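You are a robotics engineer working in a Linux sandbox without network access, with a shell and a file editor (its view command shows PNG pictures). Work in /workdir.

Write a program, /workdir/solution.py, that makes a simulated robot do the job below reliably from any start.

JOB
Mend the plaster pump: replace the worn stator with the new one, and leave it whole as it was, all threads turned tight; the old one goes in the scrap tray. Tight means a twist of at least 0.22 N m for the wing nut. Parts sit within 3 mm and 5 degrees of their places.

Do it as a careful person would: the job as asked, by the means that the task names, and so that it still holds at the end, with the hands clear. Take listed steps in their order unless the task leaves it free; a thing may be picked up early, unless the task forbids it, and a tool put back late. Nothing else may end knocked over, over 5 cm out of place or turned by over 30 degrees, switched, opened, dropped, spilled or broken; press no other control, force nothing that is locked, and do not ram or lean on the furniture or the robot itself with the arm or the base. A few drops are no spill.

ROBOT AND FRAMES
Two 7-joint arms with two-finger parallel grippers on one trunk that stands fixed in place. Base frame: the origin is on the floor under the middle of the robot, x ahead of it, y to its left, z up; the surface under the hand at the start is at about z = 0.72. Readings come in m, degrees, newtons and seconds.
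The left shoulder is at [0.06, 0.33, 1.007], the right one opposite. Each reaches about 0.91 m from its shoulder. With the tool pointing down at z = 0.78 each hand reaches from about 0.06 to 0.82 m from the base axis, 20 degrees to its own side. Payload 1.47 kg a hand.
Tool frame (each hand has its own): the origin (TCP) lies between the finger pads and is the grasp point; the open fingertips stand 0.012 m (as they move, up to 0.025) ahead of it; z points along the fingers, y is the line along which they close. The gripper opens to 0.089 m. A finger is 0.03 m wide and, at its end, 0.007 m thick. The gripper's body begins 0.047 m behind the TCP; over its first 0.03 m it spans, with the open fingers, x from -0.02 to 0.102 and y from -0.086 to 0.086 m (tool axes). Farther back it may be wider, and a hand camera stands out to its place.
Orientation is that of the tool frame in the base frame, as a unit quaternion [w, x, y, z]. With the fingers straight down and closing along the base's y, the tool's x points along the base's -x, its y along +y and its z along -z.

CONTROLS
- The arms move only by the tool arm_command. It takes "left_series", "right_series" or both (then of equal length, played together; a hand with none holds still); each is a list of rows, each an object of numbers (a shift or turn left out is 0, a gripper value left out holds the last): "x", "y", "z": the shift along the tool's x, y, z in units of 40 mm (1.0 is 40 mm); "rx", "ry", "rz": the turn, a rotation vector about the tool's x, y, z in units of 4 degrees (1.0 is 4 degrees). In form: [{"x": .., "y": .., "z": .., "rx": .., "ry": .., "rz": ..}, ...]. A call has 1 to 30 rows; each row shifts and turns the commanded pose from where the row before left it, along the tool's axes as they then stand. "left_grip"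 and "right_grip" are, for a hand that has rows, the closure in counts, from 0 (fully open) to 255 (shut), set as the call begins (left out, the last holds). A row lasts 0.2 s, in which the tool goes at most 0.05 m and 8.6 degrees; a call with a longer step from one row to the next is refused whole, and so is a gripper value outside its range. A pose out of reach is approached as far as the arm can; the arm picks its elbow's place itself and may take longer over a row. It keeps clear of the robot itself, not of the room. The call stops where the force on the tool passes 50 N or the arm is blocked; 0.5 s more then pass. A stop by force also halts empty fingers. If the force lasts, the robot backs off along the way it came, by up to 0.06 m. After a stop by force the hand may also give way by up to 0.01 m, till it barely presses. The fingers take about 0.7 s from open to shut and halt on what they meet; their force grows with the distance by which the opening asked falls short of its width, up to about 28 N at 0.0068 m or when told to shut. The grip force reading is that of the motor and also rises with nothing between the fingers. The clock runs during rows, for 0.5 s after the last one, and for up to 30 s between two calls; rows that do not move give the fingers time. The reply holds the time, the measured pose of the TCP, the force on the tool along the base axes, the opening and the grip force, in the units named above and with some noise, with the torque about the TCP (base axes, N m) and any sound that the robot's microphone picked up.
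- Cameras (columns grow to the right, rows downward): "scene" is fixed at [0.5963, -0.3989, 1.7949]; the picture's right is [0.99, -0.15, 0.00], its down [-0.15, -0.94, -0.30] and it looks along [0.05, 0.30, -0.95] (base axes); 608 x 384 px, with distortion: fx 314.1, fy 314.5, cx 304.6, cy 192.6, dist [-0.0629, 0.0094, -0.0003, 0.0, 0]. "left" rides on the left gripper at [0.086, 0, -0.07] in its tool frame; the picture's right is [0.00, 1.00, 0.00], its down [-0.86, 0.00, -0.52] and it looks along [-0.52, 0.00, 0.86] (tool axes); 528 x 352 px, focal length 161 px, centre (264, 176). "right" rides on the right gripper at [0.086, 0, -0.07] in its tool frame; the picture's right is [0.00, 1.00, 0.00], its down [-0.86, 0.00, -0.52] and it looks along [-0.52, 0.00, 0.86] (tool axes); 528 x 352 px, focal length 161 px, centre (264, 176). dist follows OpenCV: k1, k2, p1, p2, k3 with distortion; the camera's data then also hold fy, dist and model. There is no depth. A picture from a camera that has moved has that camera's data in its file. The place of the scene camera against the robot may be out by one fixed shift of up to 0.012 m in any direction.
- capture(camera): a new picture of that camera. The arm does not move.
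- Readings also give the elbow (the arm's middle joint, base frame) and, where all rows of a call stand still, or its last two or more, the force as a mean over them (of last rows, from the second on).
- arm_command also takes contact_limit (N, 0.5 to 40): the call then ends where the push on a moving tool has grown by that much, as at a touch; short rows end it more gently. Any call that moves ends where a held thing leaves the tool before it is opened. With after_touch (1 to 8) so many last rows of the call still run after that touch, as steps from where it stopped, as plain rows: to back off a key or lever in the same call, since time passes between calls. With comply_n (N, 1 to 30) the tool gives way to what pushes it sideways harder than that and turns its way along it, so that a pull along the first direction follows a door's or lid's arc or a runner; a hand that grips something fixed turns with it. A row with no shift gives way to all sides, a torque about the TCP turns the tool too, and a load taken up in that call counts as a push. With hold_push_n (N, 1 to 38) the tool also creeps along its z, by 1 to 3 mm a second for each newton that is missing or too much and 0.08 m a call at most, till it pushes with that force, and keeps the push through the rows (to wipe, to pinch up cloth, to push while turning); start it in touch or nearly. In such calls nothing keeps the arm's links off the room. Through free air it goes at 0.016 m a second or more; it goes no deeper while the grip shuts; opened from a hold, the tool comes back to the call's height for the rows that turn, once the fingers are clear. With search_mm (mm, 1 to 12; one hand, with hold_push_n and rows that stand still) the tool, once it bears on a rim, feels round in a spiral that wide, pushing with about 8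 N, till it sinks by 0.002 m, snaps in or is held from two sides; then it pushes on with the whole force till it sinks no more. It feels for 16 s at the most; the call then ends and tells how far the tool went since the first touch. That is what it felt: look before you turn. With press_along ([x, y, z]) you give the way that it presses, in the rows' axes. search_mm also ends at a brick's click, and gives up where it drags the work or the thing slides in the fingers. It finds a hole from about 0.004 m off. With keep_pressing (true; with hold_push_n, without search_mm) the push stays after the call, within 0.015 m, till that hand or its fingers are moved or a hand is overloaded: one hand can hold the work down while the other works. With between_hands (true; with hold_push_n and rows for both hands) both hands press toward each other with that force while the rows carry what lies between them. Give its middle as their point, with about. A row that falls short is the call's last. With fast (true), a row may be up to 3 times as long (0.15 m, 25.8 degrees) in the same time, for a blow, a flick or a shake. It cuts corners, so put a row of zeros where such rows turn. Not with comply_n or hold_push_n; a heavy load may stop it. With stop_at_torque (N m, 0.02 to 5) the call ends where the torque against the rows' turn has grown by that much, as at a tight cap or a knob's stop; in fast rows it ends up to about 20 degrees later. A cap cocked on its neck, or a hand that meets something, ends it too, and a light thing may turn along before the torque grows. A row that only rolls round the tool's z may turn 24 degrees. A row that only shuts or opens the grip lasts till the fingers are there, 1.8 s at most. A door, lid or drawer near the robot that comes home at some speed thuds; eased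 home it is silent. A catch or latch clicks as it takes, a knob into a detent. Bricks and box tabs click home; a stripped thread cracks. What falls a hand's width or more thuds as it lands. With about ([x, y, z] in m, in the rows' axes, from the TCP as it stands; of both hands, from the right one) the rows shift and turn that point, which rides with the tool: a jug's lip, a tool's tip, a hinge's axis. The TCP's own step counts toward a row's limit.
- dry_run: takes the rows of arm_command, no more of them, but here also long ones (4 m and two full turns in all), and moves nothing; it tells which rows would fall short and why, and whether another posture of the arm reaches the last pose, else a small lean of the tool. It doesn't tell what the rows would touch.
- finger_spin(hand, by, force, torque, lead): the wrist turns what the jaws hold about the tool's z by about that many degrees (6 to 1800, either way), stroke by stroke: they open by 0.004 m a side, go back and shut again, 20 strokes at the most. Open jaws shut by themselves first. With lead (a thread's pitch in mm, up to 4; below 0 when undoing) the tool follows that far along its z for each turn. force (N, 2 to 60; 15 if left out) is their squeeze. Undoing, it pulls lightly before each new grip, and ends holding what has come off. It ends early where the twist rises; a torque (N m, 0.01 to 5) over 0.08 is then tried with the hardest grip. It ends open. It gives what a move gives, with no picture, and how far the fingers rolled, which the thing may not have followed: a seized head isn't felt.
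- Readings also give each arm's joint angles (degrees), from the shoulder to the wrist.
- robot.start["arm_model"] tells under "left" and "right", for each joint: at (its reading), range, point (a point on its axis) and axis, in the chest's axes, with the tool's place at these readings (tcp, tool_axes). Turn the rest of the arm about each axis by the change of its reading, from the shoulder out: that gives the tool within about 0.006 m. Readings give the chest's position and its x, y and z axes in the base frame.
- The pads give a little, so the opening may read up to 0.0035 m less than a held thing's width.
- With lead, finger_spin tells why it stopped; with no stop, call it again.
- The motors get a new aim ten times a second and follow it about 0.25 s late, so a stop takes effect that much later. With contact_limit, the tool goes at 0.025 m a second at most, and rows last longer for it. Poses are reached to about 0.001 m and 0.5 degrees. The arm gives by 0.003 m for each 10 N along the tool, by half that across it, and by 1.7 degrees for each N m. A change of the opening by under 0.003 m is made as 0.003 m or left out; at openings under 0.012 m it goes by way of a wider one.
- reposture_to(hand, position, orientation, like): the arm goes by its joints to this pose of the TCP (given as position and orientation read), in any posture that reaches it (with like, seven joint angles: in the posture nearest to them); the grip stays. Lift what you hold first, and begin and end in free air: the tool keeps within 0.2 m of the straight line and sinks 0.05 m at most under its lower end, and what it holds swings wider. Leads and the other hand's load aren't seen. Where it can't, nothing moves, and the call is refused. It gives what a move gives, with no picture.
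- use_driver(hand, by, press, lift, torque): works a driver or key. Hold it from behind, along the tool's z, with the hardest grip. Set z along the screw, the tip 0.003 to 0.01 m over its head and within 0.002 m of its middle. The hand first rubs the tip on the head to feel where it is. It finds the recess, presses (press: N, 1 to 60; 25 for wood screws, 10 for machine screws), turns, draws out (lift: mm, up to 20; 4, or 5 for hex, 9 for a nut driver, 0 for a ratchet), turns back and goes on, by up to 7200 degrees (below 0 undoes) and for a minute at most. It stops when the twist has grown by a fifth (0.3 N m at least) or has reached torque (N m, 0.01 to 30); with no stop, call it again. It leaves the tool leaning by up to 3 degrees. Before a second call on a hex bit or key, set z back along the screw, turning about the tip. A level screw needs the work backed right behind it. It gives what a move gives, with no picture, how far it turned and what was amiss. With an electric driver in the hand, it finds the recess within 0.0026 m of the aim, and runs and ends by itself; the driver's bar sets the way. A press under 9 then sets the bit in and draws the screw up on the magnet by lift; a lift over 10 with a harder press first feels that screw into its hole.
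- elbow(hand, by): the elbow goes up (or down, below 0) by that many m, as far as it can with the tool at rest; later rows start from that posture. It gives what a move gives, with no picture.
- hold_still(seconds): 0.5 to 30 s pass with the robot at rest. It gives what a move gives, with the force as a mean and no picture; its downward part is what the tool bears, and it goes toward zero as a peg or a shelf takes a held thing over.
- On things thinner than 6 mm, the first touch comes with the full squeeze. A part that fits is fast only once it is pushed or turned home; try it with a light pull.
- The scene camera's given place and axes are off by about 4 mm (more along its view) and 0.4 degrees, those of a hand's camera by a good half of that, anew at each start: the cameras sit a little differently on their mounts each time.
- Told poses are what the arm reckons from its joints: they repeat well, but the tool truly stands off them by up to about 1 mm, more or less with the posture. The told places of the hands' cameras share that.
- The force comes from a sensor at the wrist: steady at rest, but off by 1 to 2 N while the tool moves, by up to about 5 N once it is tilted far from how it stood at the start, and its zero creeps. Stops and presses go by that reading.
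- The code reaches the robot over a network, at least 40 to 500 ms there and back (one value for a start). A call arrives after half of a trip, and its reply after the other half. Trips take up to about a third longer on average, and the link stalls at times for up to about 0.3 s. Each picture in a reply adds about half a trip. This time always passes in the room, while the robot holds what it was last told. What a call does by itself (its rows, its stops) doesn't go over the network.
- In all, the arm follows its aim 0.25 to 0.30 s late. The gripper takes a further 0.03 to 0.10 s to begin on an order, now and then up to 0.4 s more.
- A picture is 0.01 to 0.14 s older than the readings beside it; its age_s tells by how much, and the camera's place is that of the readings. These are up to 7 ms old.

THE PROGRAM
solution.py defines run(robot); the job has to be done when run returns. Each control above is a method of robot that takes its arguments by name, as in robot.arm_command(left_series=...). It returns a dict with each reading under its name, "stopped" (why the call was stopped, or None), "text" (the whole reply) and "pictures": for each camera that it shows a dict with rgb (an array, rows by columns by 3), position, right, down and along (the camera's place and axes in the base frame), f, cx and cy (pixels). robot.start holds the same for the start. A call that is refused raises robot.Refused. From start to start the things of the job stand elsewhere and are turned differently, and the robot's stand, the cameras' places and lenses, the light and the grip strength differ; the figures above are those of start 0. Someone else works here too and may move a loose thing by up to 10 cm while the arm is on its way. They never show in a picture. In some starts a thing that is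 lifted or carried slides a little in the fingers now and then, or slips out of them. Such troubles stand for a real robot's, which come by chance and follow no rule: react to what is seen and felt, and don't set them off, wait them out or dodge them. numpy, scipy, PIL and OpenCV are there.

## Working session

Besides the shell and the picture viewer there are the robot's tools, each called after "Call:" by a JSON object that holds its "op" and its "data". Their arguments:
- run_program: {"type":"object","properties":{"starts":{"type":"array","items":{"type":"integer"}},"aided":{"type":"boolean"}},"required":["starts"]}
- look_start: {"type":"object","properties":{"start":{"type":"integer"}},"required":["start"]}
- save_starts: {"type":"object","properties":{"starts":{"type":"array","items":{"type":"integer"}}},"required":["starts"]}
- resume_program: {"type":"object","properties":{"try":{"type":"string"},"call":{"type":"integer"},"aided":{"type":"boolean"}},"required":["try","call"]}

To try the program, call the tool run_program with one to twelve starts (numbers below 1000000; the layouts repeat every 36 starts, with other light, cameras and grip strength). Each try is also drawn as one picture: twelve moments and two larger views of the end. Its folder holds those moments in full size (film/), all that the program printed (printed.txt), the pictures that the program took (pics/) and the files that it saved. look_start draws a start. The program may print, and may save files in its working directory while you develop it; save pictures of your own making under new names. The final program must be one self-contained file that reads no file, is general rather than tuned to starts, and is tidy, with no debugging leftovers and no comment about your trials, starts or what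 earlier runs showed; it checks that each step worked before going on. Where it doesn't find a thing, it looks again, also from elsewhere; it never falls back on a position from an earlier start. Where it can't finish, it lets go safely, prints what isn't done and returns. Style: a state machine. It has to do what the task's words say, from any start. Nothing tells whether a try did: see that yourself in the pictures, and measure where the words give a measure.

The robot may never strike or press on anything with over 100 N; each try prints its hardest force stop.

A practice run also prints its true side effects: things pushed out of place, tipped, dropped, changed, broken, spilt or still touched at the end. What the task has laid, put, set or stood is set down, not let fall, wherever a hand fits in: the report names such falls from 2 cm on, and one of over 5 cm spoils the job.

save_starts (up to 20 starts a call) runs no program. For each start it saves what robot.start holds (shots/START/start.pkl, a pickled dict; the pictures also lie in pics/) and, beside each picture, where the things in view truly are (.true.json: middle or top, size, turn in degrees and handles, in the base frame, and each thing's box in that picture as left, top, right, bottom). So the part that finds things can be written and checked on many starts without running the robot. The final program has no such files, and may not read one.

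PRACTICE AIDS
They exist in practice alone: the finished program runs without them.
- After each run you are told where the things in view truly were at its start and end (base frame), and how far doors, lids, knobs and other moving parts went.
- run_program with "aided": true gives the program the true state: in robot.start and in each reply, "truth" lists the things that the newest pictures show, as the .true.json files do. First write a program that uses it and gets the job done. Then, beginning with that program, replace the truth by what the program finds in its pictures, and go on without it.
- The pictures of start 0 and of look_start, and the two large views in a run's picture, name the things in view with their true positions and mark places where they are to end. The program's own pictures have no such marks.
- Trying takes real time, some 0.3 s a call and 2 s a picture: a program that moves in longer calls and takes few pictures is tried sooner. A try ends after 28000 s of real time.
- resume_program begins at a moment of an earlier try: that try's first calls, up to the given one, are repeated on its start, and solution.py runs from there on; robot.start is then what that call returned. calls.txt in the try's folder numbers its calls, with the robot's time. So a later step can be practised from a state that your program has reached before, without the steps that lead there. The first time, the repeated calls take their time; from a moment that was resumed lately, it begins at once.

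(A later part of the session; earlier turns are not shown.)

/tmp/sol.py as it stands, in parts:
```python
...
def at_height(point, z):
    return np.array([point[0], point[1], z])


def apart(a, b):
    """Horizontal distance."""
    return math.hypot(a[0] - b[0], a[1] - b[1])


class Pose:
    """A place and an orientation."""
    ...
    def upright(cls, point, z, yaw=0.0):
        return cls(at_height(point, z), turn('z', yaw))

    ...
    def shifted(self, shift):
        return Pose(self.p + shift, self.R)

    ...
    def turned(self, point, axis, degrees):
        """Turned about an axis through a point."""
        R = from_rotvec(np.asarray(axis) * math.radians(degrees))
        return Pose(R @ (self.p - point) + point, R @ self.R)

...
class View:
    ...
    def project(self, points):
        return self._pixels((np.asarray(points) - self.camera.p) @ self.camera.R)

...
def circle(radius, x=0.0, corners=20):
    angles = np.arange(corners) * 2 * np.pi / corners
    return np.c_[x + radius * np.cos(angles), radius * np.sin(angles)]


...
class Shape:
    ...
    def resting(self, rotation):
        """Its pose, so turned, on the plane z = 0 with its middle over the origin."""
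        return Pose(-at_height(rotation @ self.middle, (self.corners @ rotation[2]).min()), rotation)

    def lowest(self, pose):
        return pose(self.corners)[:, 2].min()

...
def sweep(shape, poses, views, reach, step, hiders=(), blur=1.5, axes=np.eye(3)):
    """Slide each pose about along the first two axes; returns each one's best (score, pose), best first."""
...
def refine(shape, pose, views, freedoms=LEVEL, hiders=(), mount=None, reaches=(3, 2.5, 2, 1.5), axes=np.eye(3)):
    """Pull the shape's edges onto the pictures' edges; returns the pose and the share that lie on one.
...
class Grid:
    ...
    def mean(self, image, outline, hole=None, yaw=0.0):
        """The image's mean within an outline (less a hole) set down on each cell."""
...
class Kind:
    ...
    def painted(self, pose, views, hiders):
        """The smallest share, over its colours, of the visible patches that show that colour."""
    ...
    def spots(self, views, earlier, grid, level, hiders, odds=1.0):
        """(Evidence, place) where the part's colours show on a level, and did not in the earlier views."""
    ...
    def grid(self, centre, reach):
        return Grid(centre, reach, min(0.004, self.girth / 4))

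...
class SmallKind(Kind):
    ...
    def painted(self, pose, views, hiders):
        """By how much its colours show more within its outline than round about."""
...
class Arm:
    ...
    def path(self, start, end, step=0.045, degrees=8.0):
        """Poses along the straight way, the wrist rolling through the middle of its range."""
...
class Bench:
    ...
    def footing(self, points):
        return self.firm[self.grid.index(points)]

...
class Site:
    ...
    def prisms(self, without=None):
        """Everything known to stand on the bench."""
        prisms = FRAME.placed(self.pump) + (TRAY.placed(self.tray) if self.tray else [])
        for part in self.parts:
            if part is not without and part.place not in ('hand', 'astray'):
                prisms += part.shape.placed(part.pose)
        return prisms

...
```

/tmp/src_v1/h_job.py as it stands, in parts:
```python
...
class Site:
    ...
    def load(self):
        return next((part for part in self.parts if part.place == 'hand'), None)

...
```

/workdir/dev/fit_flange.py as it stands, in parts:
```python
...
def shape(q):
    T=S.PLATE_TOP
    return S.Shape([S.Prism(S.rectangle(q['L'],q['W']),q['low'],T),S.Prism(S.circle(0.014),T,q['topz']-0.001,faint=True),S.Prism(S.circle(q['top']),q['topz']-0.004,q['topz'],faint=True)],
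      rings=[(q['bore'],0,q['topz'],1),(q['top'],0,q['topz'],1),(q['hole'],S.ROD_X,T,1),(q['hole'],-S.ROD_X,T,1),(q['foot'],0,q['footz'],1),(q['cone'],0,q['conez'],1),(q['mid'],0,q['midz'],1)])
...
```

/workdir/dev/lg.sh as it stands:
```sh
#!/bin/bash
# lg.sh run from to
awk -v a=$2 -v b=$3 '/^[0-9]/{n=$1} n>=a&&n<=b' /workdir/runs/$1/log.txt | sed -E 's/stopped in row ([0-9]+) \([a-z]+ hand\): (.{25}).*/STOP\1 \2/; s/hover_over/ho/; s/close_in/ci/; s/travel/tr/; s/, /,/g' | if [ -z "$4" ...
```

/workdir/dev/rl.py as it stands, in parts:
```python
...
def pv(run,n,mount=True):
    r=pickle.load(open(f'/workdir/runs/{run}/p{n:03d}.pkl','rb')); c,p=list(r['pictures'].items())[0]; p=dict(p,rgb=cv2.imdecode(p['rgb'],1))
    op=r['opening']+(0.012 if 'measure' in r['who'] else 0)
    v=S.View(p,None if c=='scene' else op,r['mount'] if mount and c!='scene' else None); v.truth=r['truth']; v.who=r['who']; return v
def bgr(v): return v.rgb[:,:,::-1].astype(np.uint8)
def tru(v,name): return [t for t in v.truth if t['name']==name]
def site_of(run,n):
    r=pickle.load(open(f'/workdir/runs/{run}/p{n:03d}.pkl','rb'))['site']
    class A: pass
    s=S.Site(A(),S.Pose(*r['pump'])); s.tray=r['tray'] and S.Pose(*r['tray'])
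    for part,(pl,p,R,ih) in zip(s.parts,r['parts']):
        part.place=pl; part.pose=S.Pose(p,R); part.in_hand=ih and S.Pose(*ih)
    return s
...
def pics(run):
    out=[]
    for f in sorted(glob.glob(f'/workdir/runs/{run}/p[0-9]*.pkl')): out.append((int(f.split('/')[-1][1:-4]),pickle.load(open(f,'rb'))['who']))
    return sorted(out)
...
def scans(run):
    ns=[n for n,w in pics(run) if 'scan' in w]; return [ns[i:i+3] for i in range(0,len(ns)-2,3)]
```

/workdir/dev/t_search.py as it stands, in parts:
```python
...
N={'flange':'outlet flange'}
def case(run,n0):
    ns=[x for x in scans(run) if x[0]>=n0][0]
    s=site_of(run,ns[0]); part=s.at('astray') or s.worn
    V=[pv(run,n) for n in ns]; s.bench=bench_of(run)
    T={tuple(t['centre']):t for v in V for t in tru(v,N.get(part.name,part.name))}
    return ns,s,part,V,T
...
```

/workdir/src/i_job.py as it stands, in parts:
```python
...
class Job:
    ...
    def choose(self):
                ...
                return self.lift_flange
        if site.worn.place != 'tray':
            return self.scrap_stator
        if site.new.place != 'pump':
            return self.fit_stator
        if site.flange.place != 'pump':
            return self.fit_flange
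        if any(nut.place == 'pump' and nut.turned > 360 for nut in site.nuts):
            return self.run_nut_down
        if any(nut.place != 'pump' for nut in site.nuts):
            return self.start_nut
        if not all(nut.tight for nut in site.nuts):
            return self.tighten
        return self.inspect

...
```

```bash
cd /workdir && python3 - <<'E'
import pickle
k=pickle.load(open('/tmp/k46.pkl','rb'))
open('solution.py','w').write('''
ROWS=%r
def run(robot):
    print(robot.start['right_position'],robot.start['right_orientation'])
    try:
        print(robot.dry_run(right_series=ROWS)['text'][-400:])
    except robot.Refused as e: print('dry',e)
    try:
        r=robot.arm_command(right_series=ROWS); print('ok',r['right_orientation']); return
    except robot.Refused as e: print('all',e)
    r=robot.arm_command(right_series=ROWS[:25]); print(r['right_orientation'],r['right_position'],r['stopped'])
    for row in ROWS[25:]:
        try:
            r=robot.arm_command(right_series=[row]); print(r['right_orientation'],r['right_position'],r['stopped'])
        except robot.Refused as e: print('row',e)
''' % k['right_series'])
E
```

```text
(no output)
```

Call:
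{"op": "resume_program", "data": {"try": "024_start112", "call": 45, "aided": true}}

```text
start 112: the program ran to its end; ended at 125 s after 2 calls; force stops 0; side effects: none; picture: runs/025_start112/film.png
truly, at the start (base frame, m): new stator middle [0.805, -0.195, 0.77], turned -66.0 degrees; outlet flange middle [0.658, -0.141, 0.869], turned -45.0 degrees; wing nut middle [0.617, -0.1, 0.867], turned -45.0 degrees; wing nut middle [0.699, -0.182, 0.867], turned -45.0 degrees; worn stator middle [0.658, -0.141, 0.796], turned -45.0 degrees; worm scrap top [0.494, -0.013, 0.724], turned -20.0 degrees
truly, at the end (base frame, m): new stator middle [0.805, -0.195, 0.77], turned -66.0 degrees; outlet flange middle [0.658, -0.141, 0.869], turned -45.0 degrees; wing nut middle [0.574, -0.057, 0.735], turned 171.0 degrees; wing nut middle [0.699, -0.182, 0.867], turned -45.0 degrees; worn stator middle [0.658, -0.141, 0.796], turned -45.0 degrees; worm scrap top [0.494, -0.013, 0.724], turned -20.0 degrees; scrap tray middle [0.494, -0.013, 0.737], turned -20.0 degrees; pump leaflet middle [0.844, 0.168, 0.853], turned -46.0 degrees; socket cover middle [0.824, -0.371, 0.727], turned -45.0 degrees; switch rocker middle [0.888, -0.307, 0.727], turned -45.0 degrees; caulking gun trigger middle [0.405, 0.616, 0.845], turned to -0.0 degrees (shut 0.0, open 24.0)
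truly, parts that move: caulking gun trigger turns from 0 (shut) to 24 (open) degrees: -0 at the start, -0 to -0 on the way, -0 at the end
[0.6157, -0.1011, 0.9139] [-0.001, 0.482, 0.876, 0.002]
every row is in reach
ok [-0.004, 0.512, 0.859, 0.002]
```

```bash
cd /workdir/dev && export OMP_NUM_THREADS=1 && cat > /tmp/v1.py <<'E'
import sys; sys.path.insert(0,'/workdir/dev')
from rl import *
ims=[]
run='024_start123'
P=pics(run); print([(n,w[-25:]) for n,w in P if n<230])
def rect(v,s,z):
    xs=np.arange(-0.11,0.11,0.00033); ys=np.arange(0.075,-0.075,-0.00033)
    G=np.stack(np.meshgrid(xs,ys),-1); pts=s.pump(np.dstack([G,np.full(G.shape[:2],z)]))
    im=cv2.remap(bgr(v),v.project(pts).astype(np.float32),None,cv2.INTER_CUBIC); im=(255*(im/255.)**0.6).astype(np.uint8)
    for x in np.arange(-0.1,0.101,0.01):
        for y in np.arange(-0.07,0.071,0.01): cv2.circle(im,(int((x+0.11)/0.00033),int((0.075-y)/0.00033)),2 if abs(x)<1e-6 or abs(y)<1e-6 else 1,(0,0,255),-1)
    return im
for n,z in ((241,0.026),(297,0.026),(241,0.008),(297,0.008)):
    ims.append(rect(pv(run,n),site_of(run,n),z))
cv2.imwrite('/tmp/a.png',np.vstack([np.hstack(ims[:2]),np.hstack(ims[2:])]))
E
python3 /tmp/v1.py
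```

```text
[(5, 'find_pump/overview/look'), (7, 'find_pump/overview/look'), (9, 'find_pump/overview/look'), (11, 'survey/look'), (13, 'survey/look'), (15, 'survey/look'), (95, 'ge/pick/measure_load/look'), (99, 'ut_down/measure_load/look'), (113, 'scrap_stator/look'), (115, 'ut_down/measure_load/look'), (121, 'scrap_stator/look'), (123, 'or/fit/pick/close_in/look'), (127, 'k_for_part/find/scan/look'), (129, 'k_for_part/find/scan/look'), (131, 'k_for_part/find/scan/look'), (133, 'or/fit/pick/close_in/look'), (140, 'er_seat/measure_load/look'), (146, 'k_for_part/find/scan/look'), (148, 'k_for_part/find/scan/look'), (150, 'k_for_part/find/scan/look'), (153, 'k_for_part/find/scan/look'), (155, 'k_for_part/find/scan/look'), (157, 'k_for_part/find/scan/look'), (159, 'and_up/pick/close_in/look'), (167, 'ut_down/measure_load/look'), (174, 'or/fit/pick/close_in/look'), (181, 'er_seat/measure_load/look'), (183, 'er_seat/measure_load/look'), (189, 'sh_home/measure_load/look'), (193, 'ge/fit/pick/close_in/look'), (200, 'er_seat/measure_load/look'), (202, 'er_seat/measure_load/look'), (208, 'sh_home/measure_load/look'), (212, 'rt_nut/pick/close_in/look'), (224, 'k_for_part/find/scan/look'), (226, 'k_for_part/find/scan/look'), (228, 'k_for_part/find/scan/look')]
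```

View /tmp/a.png

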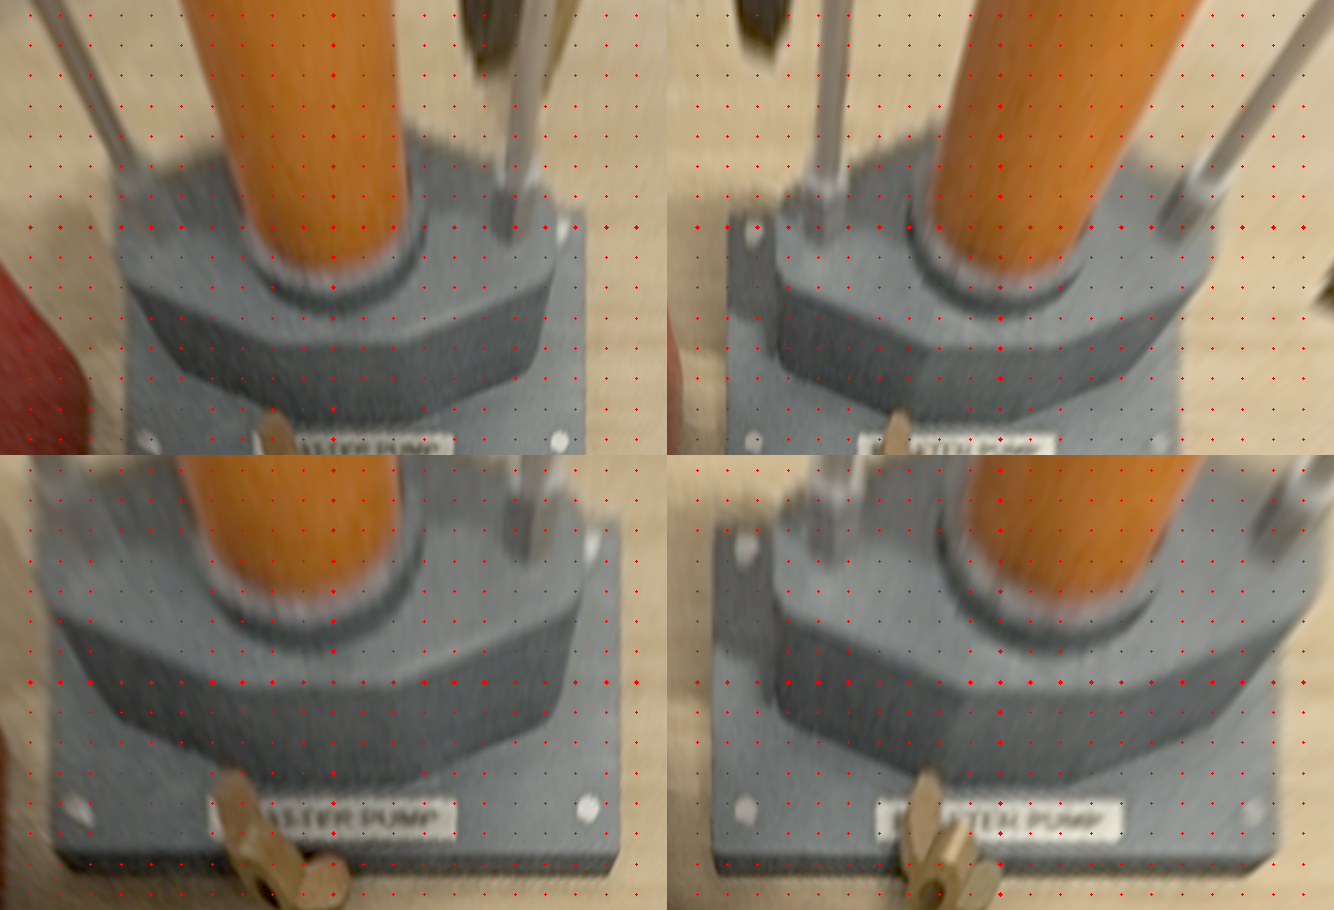

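```bash
cd /workdir/dev && export OMP_NUM_THREADS=1 && ./lg.sh 024_start118 138 160 | cut -c1-200; cat > /tmp/v4.py <<'E'
import sys; sys.path.insert(0,'/workdir/dev')
from t_search import *
run='024_start118'; ims=[]
for n0 in (145,152):
    ns,s,part,V,T=case(run,n0); k=part.kind; print(ns,part.name,T.keys(),[(t['yaw'],t['tilt']) for t in T.values()])
    c=np.array(list(T)[-1]); pr=s.prisms(part)
    near=np.mean([v.camera.p for v in V],0)
    grid_=k.grid(near,0.45); sp=k.spots(V,s.bench.views,grid_,S.BENCH,pr)
    print([(round(w,2),int(1e3*S.apart(q,c))) for w,q in sp], s.bench.footing(c))
    spot=S.at_height(c,S.BENCH)
    for rot,per in k.rests:
        poses=[S.Pose.upright(spot,S.BENCH,y)*k.shape.resting(rot) for y in range(0,per,12)]
        r=S.sweep(k.shape,poses,V,0.04,0.004,pr,2.5)[0]
        p,m=S.refine(k.shape,r[1],V,S.FREE,pr,reaches=np.arange(5,1.4,-.5))
        print('  rough %.2f m %.2f s %.2f paint %.2f'%(r[0],m,S.sweep(k.shape,[p],V,0,0.002,pr,blur=0.7)[0][0],k.painted(p,V,pr)),p(k.shape.middle).round(3),np.degrees(np.arccos(p.R[2,2])).round(),k.shape.lowest(p).round(3))
    for v in V:
        im=bgr(v).copy(); g=im.copy(); g[v.grey]=(255,0,255); q=v.project(c).astype(int)
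        cv2.circle(im,tuple(map(int,q)),40,(0,255,0),1); ims.append(np.vstack([im,g]))
cv2.imwrite('/tmp/a.png',np.vstack([np.hstack(ims[:3]),np.hstack(ims[3:])]))
E
python3 /tmp/v4.py
```

```text
138 t421 lift_flange/pick/take/jaws/pause r2 [0.6567,-0.2104,0.8649] h-45.3 l0 F [0.3,-0.3,0.1] T0.01 o0.0619   
139 lift_flange/pick/measure_load/look PIC
140 t424 lift_flange/pick/feel r7 [0.6568,-0.2103,0.8954] h-45.3 l0 F [0.0,-0.7,-2.7] T0.02 o0.0619   
      # {'outle': [([0.658,-0.212,0.9],-45.0,0)]}
141 t425 lift_flange/pick/pause r2 [0.6568,-0.2104,0.895] h-45.3 l0 F [0.0,-0.6,-2.8] T0.02 o0.0619   
      # {'outle': [([0.658,-0.212,0.899],-45.0,0)]}
!!! inject flange 14 17
142 t433 lift_flange/park/put_down/tr r17 [0.4809,-0.3528,0.827] h-30.3 l1 F [-0.3,-0.9,-0.1] T0.01 o0.0000  INJECTED DROP 
      # {'outle': [([0.509,-0.339,0.744],-11.0,111)]}
!!! lift_flange: the part slipped out of the fingers
143 t434 recover/release/jaws/pause r2 [0.4809,-0.3528,0.827] h-30.3 l1 F [-0.2,-0.6,0.1] T0.01 o0.0239   
144 t435 recover/back_off r2 [0.4796,-0.3521,0.867] h-30.3 l1 F [-0.2,-0.2,0.0] T0.01 o0.0239   
145 t440 look_for_part/find/scan/tr r18 [0.4812,-0.3525,0.9699] h-122.8 l0 F [0.0,-0.4,0.2] T0.01 o0.0239   
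146 t441 look_for_part/find/scan/jaws/pause r2 [0.4809,-0.3528,0.9698] h-122.8 l0 F [0.1,-0.4,0.0] T0.01 o0.0889   
147 look_for_part/find/scan/look PIC
148 t443 look_for_part/find/scan/roll r6 [0.4808,-0.3523,0.9697] h-2.7 l0 F [-0.4,-0.3,0.3] T0.01 o0.0889   
149 look_for_part/find/scan/look PIC
150 t445 look_for_part/find/scan/roll r6 [0.4806,-0.353,0.97] h117.1 l0 F [0.1,-0.7,0.3] T0.01 o0.0889   
151 look_for_part/find/scan/look PIC
152 t477 look_for_part/find/scan/tr r5 [0.5144,-0.3505,0.9703] h117.7 l0 F [-0.5,-0.4,0.0] T0.01 o0.0889   
153 t478 look_for_part/find/scan/jaws/pause r2 [0.5142,-0.3505,0.9704] h117.7 l0 F [-0.5,-0.3,0.0] T0.00 o0.0889   
154 look_for_part/find/scan/look PIC
155 t480 look_for_part/find/scan/roll r6 [0.5142,-0.3508,0.9704] h-2.9 l0 F [-0.3,-0.5,-0.1] T0.02 o0.0889   
156 look_for_part/find/scan/look PIC
157 t482 look_for_part/find/scan/roll r6 [0.5135,-0.3514,0.9701] h-122.8 l0 F [-0.5,-0.4,-0.2] T0.00 o0.0889   
158 look_for_part/find/scan/look PIC
159 t515 look_for_part/find/scan/tr r11 [0.5134,-0.0684,0.9695] h-89.8 l0 F [-0.1,-0.5,0.1] T0.00 o0.0889   
160 t516 look_for_part/find/scan/jaws/pause r2 [0.5133,-0.0681,0.9697] h-89.8 l0 F [0.0,-0.5,0.2] T0.00 o0.0889   
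[147, 149, 151] flange dict_keys([(0.509, -0.339, 0.744)]) [(-11.0, 111)]
[(1.11, 570), (0.88, 525), (0.81, 610), (0.71, 5), (0.56, 341), (0.53, 625)] 0.145
  rough 0.07 m 0.40 s 0.13 paint 0.17 [ 0.502 -0.353  0.745] 2.0 0.717
  rough 0.08 m 0.25 s 0.10 paint 1.00 [ 0.498 -0.375  0.746] 168.0 0.717
  rough 0.19 m 0.86 s 0.38 paint 1.00 [ 0.508 -0.338  0.745] 111.0 0.72
[154, 156, 158] flange dict_keys([(0.509, -0.339, 0.744)]) [(-11.0, 111)]
[(1.02, 554), (0.79, 511), (0.78, 596), (0.7, 5), (0.56, 336), (0.36, 543)] 0.145
  rough 0.08 m 0.28 s 0.10 paint 0.29 [ 0.536 -0.334  0.747] 3.0 0.718
  rough 0.08 m 0.22 s 0.10 paint 1.00 [ 0.499 -0.377  0.75 ] 163.0 0.72
  rough 0.18 m 0.86 s 0.36 paint 1.00 [ 0.508 -0.338  0.745] 111.0 0.72
```

View /tmp/a.png

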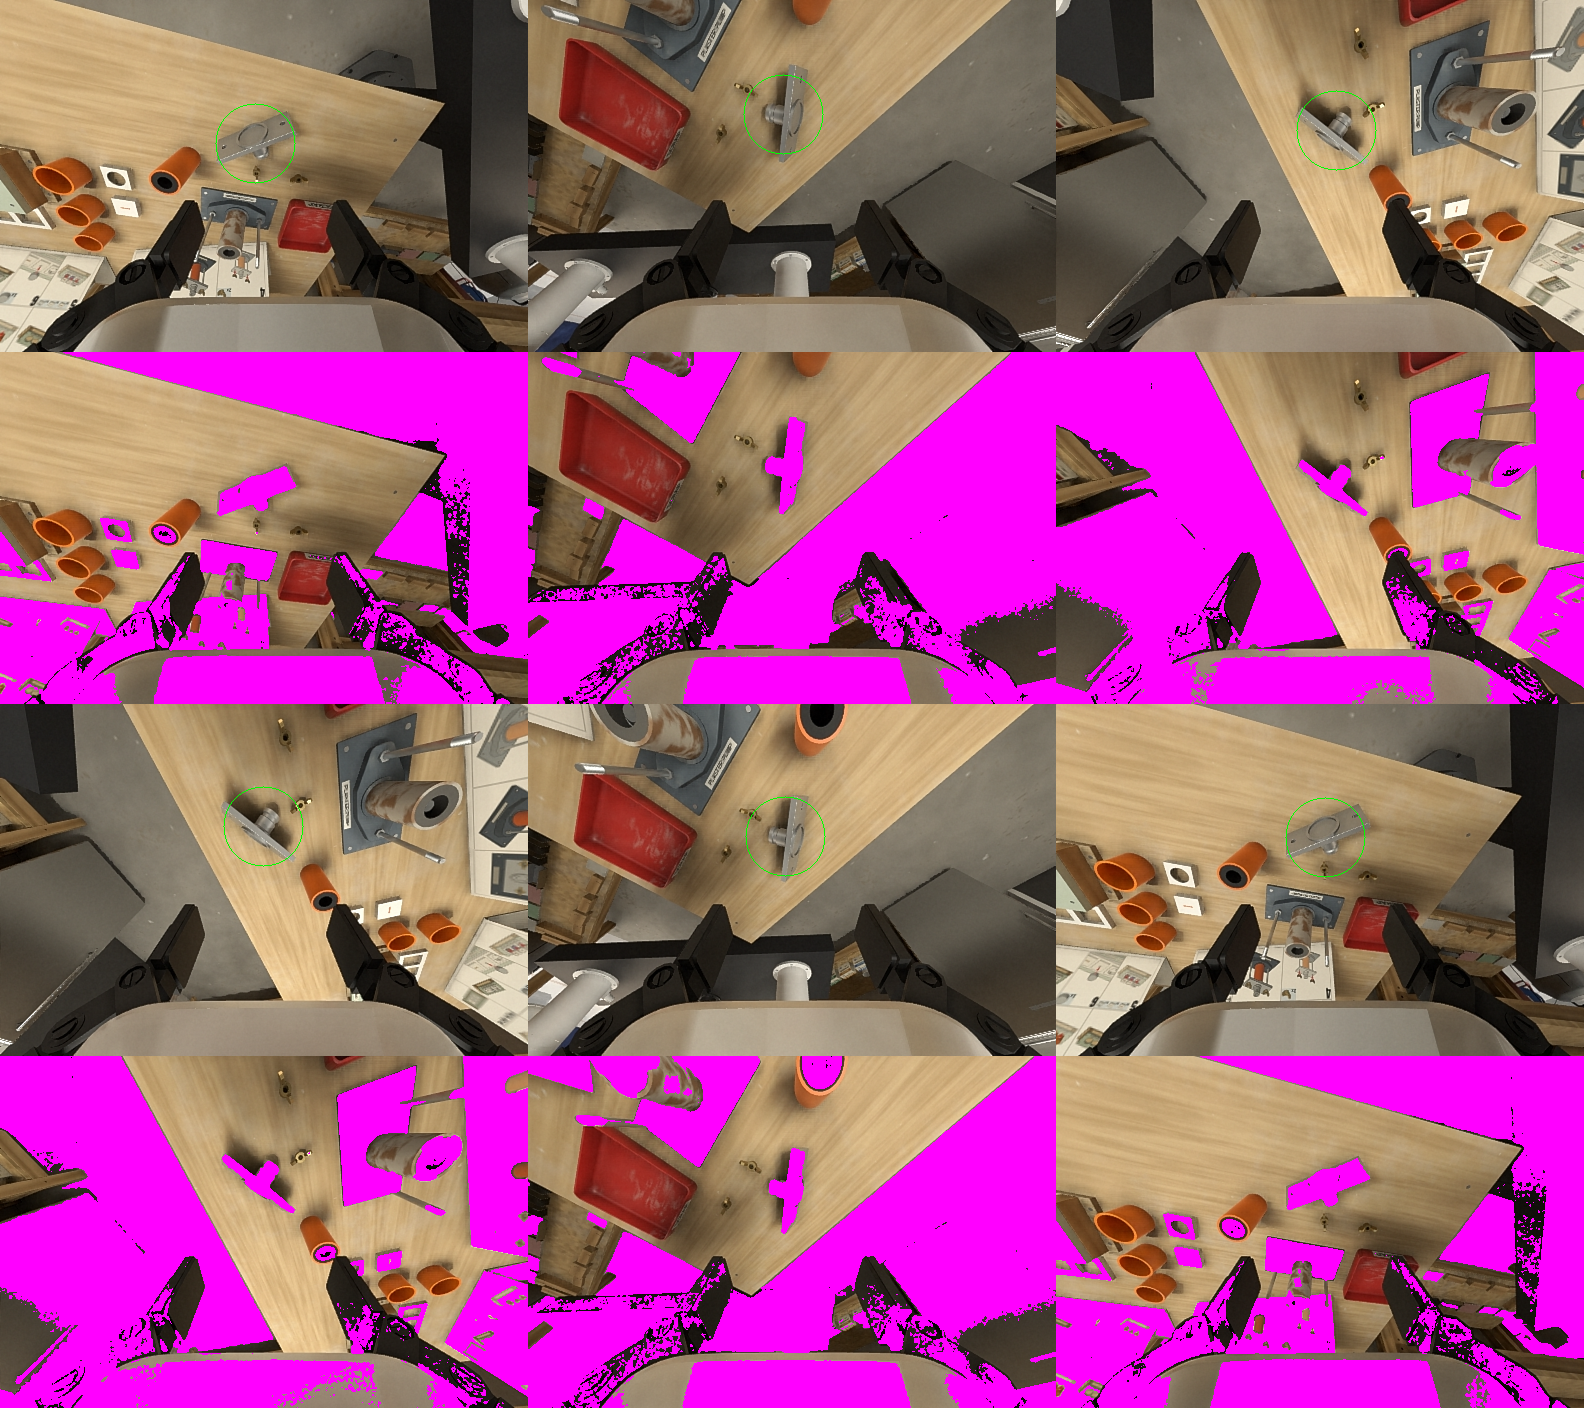

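```bash
cd /workdir/dev && export OMP_NUM_THREADS=1 && cat > t_margin.py <<'E'
import sys; sys.path.insert(0,'/workdir/dev')
from t_search import *
import collections, os
R=collections.defaultdict(list); rng=np.random.default_rng(0)
runs=[r for r in sorted(os.listdir('/workdir/runs')) if r[:3] in sys.argv[1:]]
for run in runs:
    try: SC=scans(run)
    except Exception: continue
    for ns in SC[::2][:5]+SC[-1:]:
        try: s=site_of(run,ns[0]); V=[pv(run,n) for n in ns]
        except Exception as e: continue
        if np.ptp([v.camera.p for v in V],axis=0).max()>0.2: continue
        near=np.mean([v.camera.p for v in V],0)
        for part in (s.flange,s.worn,s.new):
            if part.place not in ('bench','tray') or S.apart(part.middle,near)>0.3: continue
            T=[t for v in V for t in tru(v,N.get(part.name,part.name))]
            if not T or np.linalg.norm(part.middle-T[0]['centre'])>0.004: continue
            k=part.kind; pr=s.prisms(part)
            p,m=S.refine(k.shape,part.pose,V,S.LEVEL,pr,reaches=(3,2.5,2,1.5)); sc=S.sweep(k.shape,[p],V,0,0.002,pr,blur=0.7)[0][0]
            R[part.name].append((round(sc,2),round(m,2),round(k.painted(p,V,pr),2),run,ns[0]))
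            for _ in range(3):
                a=rng.uniform(0,6.28); d=rng.uniform(0.03,0.25); q=part.pose.shifted(np.array([np.cos(a)*d,np.sin(a)*d,0]))
                q=S.sweep(k.shape,[q.turned(q.p,S.UP,y) for y in range(0,180,30)],V,0.012,0.004,pr,2.5)[0][1]
                p,m=S.refine(k.shape,q,V,S.FREE,pr,reaches=(5,4,3,2.5,2,1.5)); sc=S.sweep(k.shape,[p],V,0,0.002,pr,blur=0.7)[0][0]
                if S.apart(p.p,part.pose.p)>0.02 and m>0.6: R['false '+part.name].append((-round(sc,2),round(m,2),round(k.painted(p,V,pr),2)))
for k,v in R.items(): print(k,len(v),[tuple(float(x) if not isinstance(x,(str,int)) else x for x in t) for t in sorted(v)[:7]])
E
python3 t_margin.py 021 022 023 024
```

```text
worn stator 85 [(0.53, 0.86, 1.0, '022_start37', 180), (0.54, 0.81, 0.92, '022_start37', 332), (0.54, 0.87, 0.92, '022_start37', 196), (0.54, 0.87, 1.0, '022_start37', 148), (0.54, 0.87, 1.0, '022_start37', 164), (0.59, 0.89, 1.0, '024_start115', 486), (0.59, 0.93, 1.0, '022_start34', 395)]
flange 24 [(0.45, 0.9, 1.0, '021_start32', 212), (0.52, 0.92, 1.0, '021_start26', 230), (0.52, 0.93, 1.0, '021_start26', 184), (0.53, 0.9, 1.0, '021_start26', 208), (0.54, 0.92, 1.0, '024_start112', 251), (0.55, 0.9, 1.0, '021_start31', 136), (0.6, 0.85, 1.0, '022_start40', 115)]
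new stator 37 [(0.66, 0.84, 0.64, '023_start104', 104), (0.69, 0.86, 1.0, '022_start39', 87), (0.72, 0.94, 1.0, '024_start118', 175), (0.72, 0.99, 1.0, '024_start112', 85), (0.75, 0.86, 1.0, '024_start117', 93), (0.75, 0.88, 1.0, '024_start121', 51), (0.76, 0.9, 1.0, '022_start36', 51)]
false worn stator 3 [(-0.38, 0.68, 0.0), (-0.3, 0.62, 1.0), (-0.29, 0.62, 1.0)]
false new stator 3 [(-0.48, 0.87, 1.0), (-0.44, 0.73, 0.0), (-0.32, 0.88, 0.0)]
```

```bash
cd /workdir; grep -c leant runs/02[1-4]*/log.txt | grep -v ':0'; grep -h -o "'the [a-z ]* leant on[^,]*" runs/*/log.txt | sort | uniq -c; cat runs/024_start116/printed.txt | cut -c1-150; n=$(grep -m1 -n 'run_nut_down' runs/024_start116/log.txt | cut -d: -f1); tail -n +$((n-14)) runs/024_start116/log.txt | grep -v 'scan/' | sed -E 's/stopped in row ([0-9]+) \([a-z]+ hand\): (.{25}).*/STOP\1 \2/; s/J \[[^]]*\]//; s/, /,/g; s/run_nut_down/rnd/' | grep -v 'o0.05' | cut -c1-150 | head -120
```

```text
runs/024_start122/log.txt:30
     30 'the left forearm leant on something
[48 t129] unscrew_nut: the arm was stopped (stopped in row 11 (left hand): the held thing left the tool; the commanded pose is now the measured one)
[55 t145] unscrew_nut: the arm was stopped (stopped in row 8 (left hand): the held thing left the tool; the commanded pose is now the measured one)
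[60 t156] unscrew_nut: the fingers met something on the way to the wing nut
[65 t168] unscrew_nut: the fingers met something on the way to the wing nut
[70 t179] unscrew_nut: the fingers met something on the way to the wing nut
[144 t364] inject worn stator 13 19
[144 t371] scrap_stator: the part slipped out of the fingers
[200 t471] inject wing nut 4 29
[200 t476] start_nut: the part slipped out of the fingers
[264 t672] start_nut: the part slipped out of the fingers
[316 t826] run_nut_down: the nut runs stiffly
[327 t843] run_nut_down: the nut runs stiffly
[338 t860] run_nut_down: the nut runs stiffly
[349 t876] run_nut_down: the nut runs stiffly
[359 t892] run_nut_down: the nut runs stiffly
[369 t908] run_nut_down: the nut runs stiffly
[380 t924] run_nut_down: the nut runs stiffly
[392 t944] run_nut_down: the nut runs stiffly
[404 t969] run_nut_down: the nut runs stiffly
[415 t992] run_nut_down: the nut runs stiffly
[426 t1015] run_nut_down: the nut runs stiffly
[438 t1039] run_nut_down: the nut runs stiffly
[450 t1062] run_nut_down: the nut runs stiffly
[462 t1086] run_nut_down: the nut runs stiffly
[480 t1118] tighten: the fingers missed the wings
[494 t1169] tighten: the fingers missed the wings
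[510 t1226] nut tightened to 0.57 N m
[557 t1286] tighten: the nut does not get tight
[557 t1286] not done: nuts tight
calls 559 pics 35 clock 1291.3 real 2149
218 t539 start_nut/travel r3 [0.5052,0.4163,0.9295] h100.9 l0 F [0.0,0.1,0.1] T0.00 o0.0046   
      # {'wing ': [([0.505,0.417,0.9],101.0,1),([0.663,0.291,0.731],-30.0,0)]}
219 t540 start_nut/travel/align r1 [0.5053,0.4162,0.9297] h100.9 l0 F [-0.3,0.0,0.1] T-0.01 o0.0046   
220 t541 start_nut/travel/align r1 [0.5052,0.4161,0.9287] h100.9 l0 F [-0.2,0.2,0.2] T-0.01 o0.0046   
      # {'wing ': [([0.505,0.417,0.899],101.0,1),([0.663,0.291,0.731],-30.0,0)]}
221 t542 start_nut/feel r6 [0.5047,0.4153,0.9115] h101.3 l0 F [-0.3,0.1,-0.2] T0.00 o0.0046   
      # {'wing ': [([0.505,0.416,0.882],101.0,1),([0.663,0.291,0.731],-30.0,0)]}
222 t547 start_nut/wiggle_in r3 [0.5066,0.4142,0.905] h101.1 l1 F [0.5,0.3,0.7] T-0.01 o0.0046  STOP3 it sank and bears again,
      # {'wing ': [([0.507,0.415,0.875],101.0,0),([0.663,0.291,0.731],-30.0,0)]}
223 t552 start_nut/roll r23 [0.5057,0.4163,0.9045] h-79.1 l1 F [5.7,-1.1,-1.5] T0.04 o0.0046   
      # {'wing ': [([0.507,0.415,0.874],-79.0,0),([0.663,0.291,0.731],-30.0,0)]}
224 t553 start_nut/feel r4 [0.5058,0.4163,0.9045] h-79.3 l1 F [4.3,-0.5,-1.5] T0.03 o0.0046  STOP3 the force on the tool cha
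225 t555 start_nut/let_go/release/jaws/pause r2 [0.5059,0.4162,0.9045] h-79.4 l1 F [-0.3,0.3,0.5] T-0.01 o0.0287   
226 t556 start_nut/let_go/back_off r3 [0.5024,0.4174,0.9649] h-78.9 l1 F [-0.6,0.0,0.5] T-0.02 o0.0287   
227 t561 rnd/close_in/travel r24 [0.5012,0.4172,0.9613] h73.2 l1 F [-0.1,-0.2,0.3] T0.00 o0.0287   
228 t562 rnd/close_in/travel/align r1 [0.5012,0.4171,0.9614] h73.1 l1 F [0.0,-0.2,0.7] T-0.01 o0.0287   
229 t563 rnd/close_in/travel/align r1 [0.5047,0.4161,0.9608] h73.2 l0 F [-0.5,0.3,0.7] T-0.01 o0.0287   
230 t566 rnd/close_in r12 [0.505,0.4162,0.9002] h73.2 l0 F [-0.2,-0.1,0.3] T-0.01 o0.0287   
231 t570 rnd/screw/roll r11 [0.5065,0.4154,0.9002] h-89.2 l0 F [2.3,-1.0,0.8] T0.02 o0.0046   
      # {'wing ': [([0.507,0.415,0.874],91.0,0),([0.663,0.291,0.731],-30.0,0)]}
233 t576 rnd/screw/roll r11 [0.5063,0.415,0.8992] h-89.1 l0 F [3.5,-1.5,0.2] T0.04 o0.0046   
      # {'wing ': [([0.507,0.415,0.873],-89.0,0),([0.663,0.291,0.731],-30.0,0)]}
235 t583 rnd/screw/roll r11 [0.5065,0.4144,0.8987] h-89.0 l0 F [3.3,-1.6,0.5] T0.03 o0.0046   
      # {'wing ': [([0.507,0.415,0.872],91.0,0),([0.663,0.291,0.731],-30.0,0)]}
237 t589 rnd/screw/roll r11 [0.5064,0.4143,0.8977] h-88.9 l0 F [2.9,-1.5,0.2] T0.02 o0.0046   
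      # {'wing ': [([0.507,0.415,0.872],-89.0,0),([0.663,0.291,0.731],-30.0,0)]}
239 t596 rnd/screw/roll r11 [0.5066,0.4145,0.8975] h-88.9 l0 F [3.1,-1.3,0.6] T0.03 o0.0046   
      # {'wing ': [([0.507,0.415,0.871],91.0,0),([0.663,0.291,0.731],-30.0,0)]}
241 t602 rnd/screw/roll r11 [0.5066,0.4152,0.8963] h-89.4 l0 F [2.1,-1.2,0.2] T0.03 o0.0046   
      # {'wing ': [([0.507,0.415,0.871],-89.0,0),([0.663,0.291,0.731],-30.0,0)]}
243 t609 rnd/screw/roll r11 [0.5065,0.4146,0.8965] h-89.0 l0 F [3.6,-1.7,0.1] T0.03 o0.0046   
      # {'wing ': [([0.507,0.415,0.87],91.0,0),([0.663,0.291,0.731],-30.0,0)]}
245 t616 rnd/screw/roll r11 [0.5066,0.4143,0.8959] h-89.0 l0 F [2.8,-1.3,0.2] T0.03 o0.0046   
      # {'wing ': [([0.507,0.415,0.869],-89.0,0),([0.663,0.291,0.731],-30.0,0)]}
247 t622 rnd/screw/roll r11 [0.5065,0.4151,0.8948] h-89.1 l0 F [3.0,-1.3,0.4] T0.03 o0.0046   
      # {'wing ': [([0.507,0.415,0.869],91.0,0),([0.663,0.291,0.731],-30.0,0)]}
249 t633 rnd/screw/roll r26 [0.5064,0.4145,0.8946] h-89.0 l0 F [1.6,-2.9,0.7] T0.03 o0.0046   
      # {'wing ': [([0.507,0.415,0.868],-89.0,0),([0.663,0.291,0.731],-30.0,0)]}
251 t643 rnd/screw/roll r26 [0.5064,0.4143,0.8938] h-89.1 l0 F [3.4,-1.7,0.3] T0.03 o0.0046   
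      # {'wing ': [([0.507,0.415,0.867],91.0,0),([0.663,0.291,0.731],-30.0,0)]}
253 t654 rnd/screw/roll r26 [0.5063,0.4147,0.8933] h-89.1 l1 F [3.6,-1.1,0.7] T0.03 o0.0046   
      # {'outle': [([0.565,0.415,0.87],0.0,1)],'wing ': [([0.507,0.415,0.867],-89.0,0),([0.663,0.291,0.731],-30.0,0)]}
254 t655 rnd/let_go/release/jaws/pause r2 [0.5064,0.4147,0.8932] h-89.0 l1 F [-0.5,0.3,0.7] T-0.01 o0.0287   
255 t656 rnd/let_go/back_off r4 [0.5048,0.416,0.9538] h-89.1 l0 F [-0.7,0.3,0.2] T-0.01 o0.0287   
256 t660 start_nut/pick/close_in/travel r15 [0.6639,0.2918,0.8186] h-29.9 l0 F [-0.7,0.3,0.3] T-0.01 o0.0287   
257 start_nut/pick/close_in/look PIC
258 t661 start_nut/pick/close_in/align r1 [0.6614,0.2919,0.8188] h-29.4 l0 F [-0.7,0.1,0.5] T-0.01 o0.0287   
259 t662 start_nut/pick/close_in/align r1 [0.661,0.2917,0.8178] h-29.4 l0 F [-0.8,0.4,0.3] T-0.01 o0.0287   
260 t666 start_nut/pick/close_in r13 [0.6609,0.2919,0.7576] h-29.4 l0 F [-0.5,0.2,1.0] T0.00 o0.0287   
261 t667 start_nut/pick/take/jaws/pause r2 [0.6611,0.2917,0.7581] h-29.4 l0 F [-0.1,1.1,2.0] T0.00 o0.0046   
      # {'wing ': [([0.507,0.415,0.867],-89.0,0),([0.663,0.291,0.732],-29.0,1)]}
262 t669 start_nut/pick/feel r7 [0.6605,0.2916,0.7879] h-29.4 l0 F [-0.5,0.5,0.2] T-0.02 o0.0046   
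      # {'wing ': [([0.507,0.415,0.867],-89.0,0),([0.662,0.291,0.761],-29.0,1)]}
263 t670 start_nut/pick/pause r2 [0.6606,0.2916,0.7877] h-29.4 l0 F [-0.5,0.4,0.3] T-0.02 o0.0046   
264 t672 start_nut/travel r25 [0.6601,0.2917,0.9378] h-29.4 l0 F [-1.0,0.5,0.1] T-0.01 o0.0000  STOP7 the held thing left the t
      # {'wing ': [([0.507,0.415,0.867],-89.0,0),([0.662,0.291,0.731],-29.0,0)]}
!!! start_nut: the part slipped out of the fingers
265 t673 recover/release/jaws/pause r2 [0.6602,0.2916,0.9373] h-29.4 l0 F [-0.4,0.4,0.4] T-0.01 o0.0241   
266 t674 recover/back_off r2 [0.6599,0.2919,0.9702] h-29.4 l0 F [-0.7,0.0,-0.1] T-0.01 o0.0241   
274 t720 start_nut/pick/close_in/travel r26 [0.6605,0.2915,0.8184] h-27.9 l0 F [-0.3,0.1,0.5] T0.00 o0.0889   
275 start_nut/pick/close_in/look PIC
276 t721 start_nut/pick/close_in/align r1 [0.6607,0.2918,0.8186] h-28.8 l0 F [-0.4,0.4,0.4] T0.00 o0.0889   
277 t722 start_nut/pick/close_in/align r1 [0.6602,0.2911,0.8174] h-28.8 l0 F [-0.5,0.1,0.3] T0.00 o0.0889   
278 t725 start_nut/pick/close_in r12 [0.6597,0.2913,0.7572] h-28.9 l0 F [-0.3,0.1,0.6] T0.00 o0.0287   
279 t727 start_nut/pick/take/jaws/pause r2 [0.6596,0.2913,0.7571] h-28.9 l0 F [-0.2,0.2,0.5] T0.00 o0.0046   
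      # {'wing ': [([0.507,0.415,0.867],-89.0,0),([0.662,0.29,0.732],-29.0,1)]}
280 t729 start_nut/pick/feel r7 [0.66,0.2913,0.7872] h-28.9 l0 F [-0.8,0.4,0.1] T-0.01 o0.0046   
      # {'wing ': [([0.507,0.415,0.867],-89.0,0),([0.662,0.29,0.762],-29.0,1)]}
281 t730 start_nut/pick/pause r2 [0.6601,0.2913,0.7873] h-28.9 l0 F [-0.5,0.3,0.2] T-0.01 o0.0046   
282 t735 start_nut/travel r24 [0.6201,0.4166,0.9379] h98.6 l0 F [-0.5,0.4,0.3] T-0.01 o0.0046   
      # {'wing ': [([0.507,0.415,0.867],-89.0,0),([0.62,0.419,0.912],99.0,1)]}
283 t736 start_nut/travel r3 [0.6199,0.4166,0.9286] h98.6 l0 F [-0.4,0.3,-0.2] T0.00 o0.0046   
      # {'wing ': [([0.507,0.415,0.867],-89.0,0),([0.62,0.419,0.903],99.0,1)]}
284 t737 start_nut/travel/align r1 [0.6199,0.4166,0.9284] h98.6 l0 F [-0.6,0.3,-0.2] T-0.01 o0.0046   
285 t738 start_nut/travel/align r1 [0.6213,0.4169,0.9284] h99.0 l0 F [-0.6,0.3,-0.3] T-0.01 o0.0046   
      # {'wing ': [([0.507,0.415,0.867],-89.0,0),([0.621,0.419,0.903],99.0,1)]}
286 t740 start_nut/feel r6 [0.6219,0.4165,0.9115] h99.0 l0 F [-0.7,-0.1,0.1] T-0.01 o0.0046   
      # {'wing ': [([0.507,0.415,0.867],-89.0,0),([0.622,0.419,0.886],99.0,1)]}
287 t746 start_nut/wiggle_in r3 [0.6229,0.413,0.9007] h99.0 l0 F [0.2,-0.1,1.0] T0.01 o0.0046  STOP3 it sank and bears again,
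      # {'wing ': [([0.507,0.415,0.867],-89.0,0),([0.623,0.415,0.875],99.0,0)]}
288 t751 start_nut/roll r23 [0.6218,0.4175,0.9002] h-81.2 l1 F [7.4,-1.9,-2.3] T0.05 o0.0046   
      # {'wing ': [([0.507,0.415,0.867],-89.0,0),([0.623,0.415,0.874],-81.0,0)]}
289 t752 start_nut/feel r4 [0.6219,0.4175,0.9002] h-81.2 l1 F [0.5,0.5,0.2] T0.00 o0.0046  STOP3 the force on the tool cha
290 t754 start_nut/let_go/release/jaws/pause r2 [0.6219,0.4175,0.9002] h-81.2 l1 F [-0.1,0.5,0.1] T0.00 o0.0287   
291 t755 start_nut/let_go/back_off r4 [0.6207,0.4178,0.9605] h-81.2 l1 F [-0.6,0.2,0.2] T0.00 o0.0287   
292 t757 rnd/close_in/travel r5 [0.6196,0.4172,0.9605] h-81.2 l1 F [-0.3,0.4,0.0] T-0.01 o0.0287   
293 t757 rnd/close_in/travel/align r1 [0.6196,0.4172,0.9606] h-81.2 l1 F [-0.3,0.6,0.2] T0.00 o0.0287   
294 t758 rnd/close_in/travel/align r1 [0.6213,0.4159,0.9614] h-81.2 l0 F [-0.5,0.3,-0.1] T0.00 o0.0287   
295 t761 rnd/close_in r13 [0.6215,0.4163,0.9012] h-81.2 l0 F [-0.4,0.4,0.3] T0.00 o0.0287   
297 t768 rnd/screw/roll r11 [0.6227,0.4141,0.901] h-81.4 l0 F [2.6,-1.1,0.2] T0.03 o0.0046   
      # {'wing ': [([0.507,0.415,0.867],-89.0,0),([0.623,0.415,0.874],99.0,0)]}
299 t775 rnd/screw/roll r11 [0.6227,0.4139,0.9003] h-81.1 l0 F [1.9,-2.0,0.1] T0.03 o0.0046   
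      # {'wing ': [([0.507,0.415,0.867],-89.0,0),([0.623,0.415,0.873],-81.0,0)]}
301 t782 rnd/screw/roll r11 [0.6226,0.4142,0.8996] h-81.2 l0 F [2.0,-2.0,0.1] T0.03 o0.0046   
      # {'wing ': [([0.507,0.415,0.867],-89.0,0),([0.623,0.415,0.872],99.0,0)]}
303 t788 rnd/screw/roll r11 [0.6227,0.4139,0.8989] h-81.2 l0 F [3.8,-2.2,0.4] T0.02 o0.0046   
      # {'wing ': [([0.507,0.415,0.867],-89.0,0),([0.623,0.415,0.872],-81.0,0)]}
305 t795 rnd/screw/roll r11 [0.6226,0.4137,0.8987] h-81.2 l0 F [4.7,-2.0,0.4] T0.02 o0.0046   
      # {'wing ': [([0.507,0.415,0.867],-89.0,0),([0.623,0.415,0.871],99.0,0)]}
307 t802 rnd/screw/roll r11 [0.6226,0.4144,0.8982] h-81.2 l0 F [1.6,-2.1,0.4] T0.03 o0.0046   
      # {'wing ': [([0.507,0.415,0.867],-89.0,0),([0.623,0.415,0.871],-81.0,0)]}
309 t809 rnd/screw/roll r11 [0.6224,0.4145,0.8973] h-81.2 l0 F [3.2,-1.0,0.3] T0.04 o0.0046   
      # {'wing ': [([0.507,0.415,0.867],-89.0,0),([0.623,0.415,0.87],99.0,0)]}
311 t816 rnd/screw/roll r11 [0.6229,0.4141,0.8969] h-67.2 l0 F [-0.2,0.3,0.4] T-0.02 o0.0046  STOP11 the torque grew by the am
      # {'wing ': [([0.507,0.415,0.867],-89.0,0),([0.623,0.415,0.869],-67.0,0)]}
313 t821 rnd/screw/roll r11 [0.6228,0.4144,0.8966] h101.8 l0 F [0.1,0.2,-0.1] T-0.05 o0.0046  STOP5 the torque grew by the am
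      # {'outle': [([0.565,0.415,0.869],0.0,1)],'wing ': [([0.507,0.415,0.867],-89.0,0),([0.623,0.415,0.869],-78.0,0)]}
314 t823 rnd/screw/roll r11 [0.6221,0.4145,0.8964] h50.4 l0 F [-0.7,1.2,0.2] T-0.05 o0.0046  STOP6 the torque grew by the am
      # {'wing ': [([0.507,0.415,0.867],-88.0,0),([0.623,0.415,0.869],-130.0,0)]}
315 t824 rnd/screw/roll r21 [0.6221,0.4143,0.8965] h47.5 l0 F [-0.5,0.4,0.5] T-0.06 o0.0046  STOP5 the torque grew by the am
      # {'wing ': [([0.507,0.415,0.867],-88.0,0),([0.623,0.415,0.869],-132.0,0)]}
316 t826 rnd/screw/roll r21 [0.622,0.4144,0.8965] h40.2 l0 F [-0.7,0.5,0.4] T-0.09 o0.0046  STOP6 the torque grew by the am
      # {'wing ': [([0.507,0.415,0.867],-88.0,0),([0.623,0.415,0.869],-140.0,0)]}
!!! rnd: the nut runs stiffly
317 t828 recover/release/jaws/pause r2 [0.622,0.4144,0.8965] h40.4 l0 F [-0.4,0.4,0.3] T-0.01 o0.0287   
318 t828 recover/back_off r2 [0.6218,0.4144,0.9365] h40.4 l0 F [-0.5,0.1,0.2] T-0.01 o0.0287   
319 t830 rnd/close_in/travel r5 [0.6212,0.4166,0.9559] h40.4 l0 F [-0.5,0.3,0.0] T-0.01 o0.0287   
320 t831 rnd/close_in/travel/align r1 [0.6212,0.4165,0.9559] h40.4 l0 F [-0.6,0.0,0.2] T-0.01 o0.0287   
321 t832 rnd/close_in/travel/align r1 [0.6211,0.4166,0.9561] h40.3 l0 F [-0.6,0.1,0.2] T0.00 o0.0287   
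322 t835 rnd/close_in r13 [0.6209,0.4164,0.8954] h40.3 l0 F [-0.3,0.1,0.3] T0.00 o0.0287   
```

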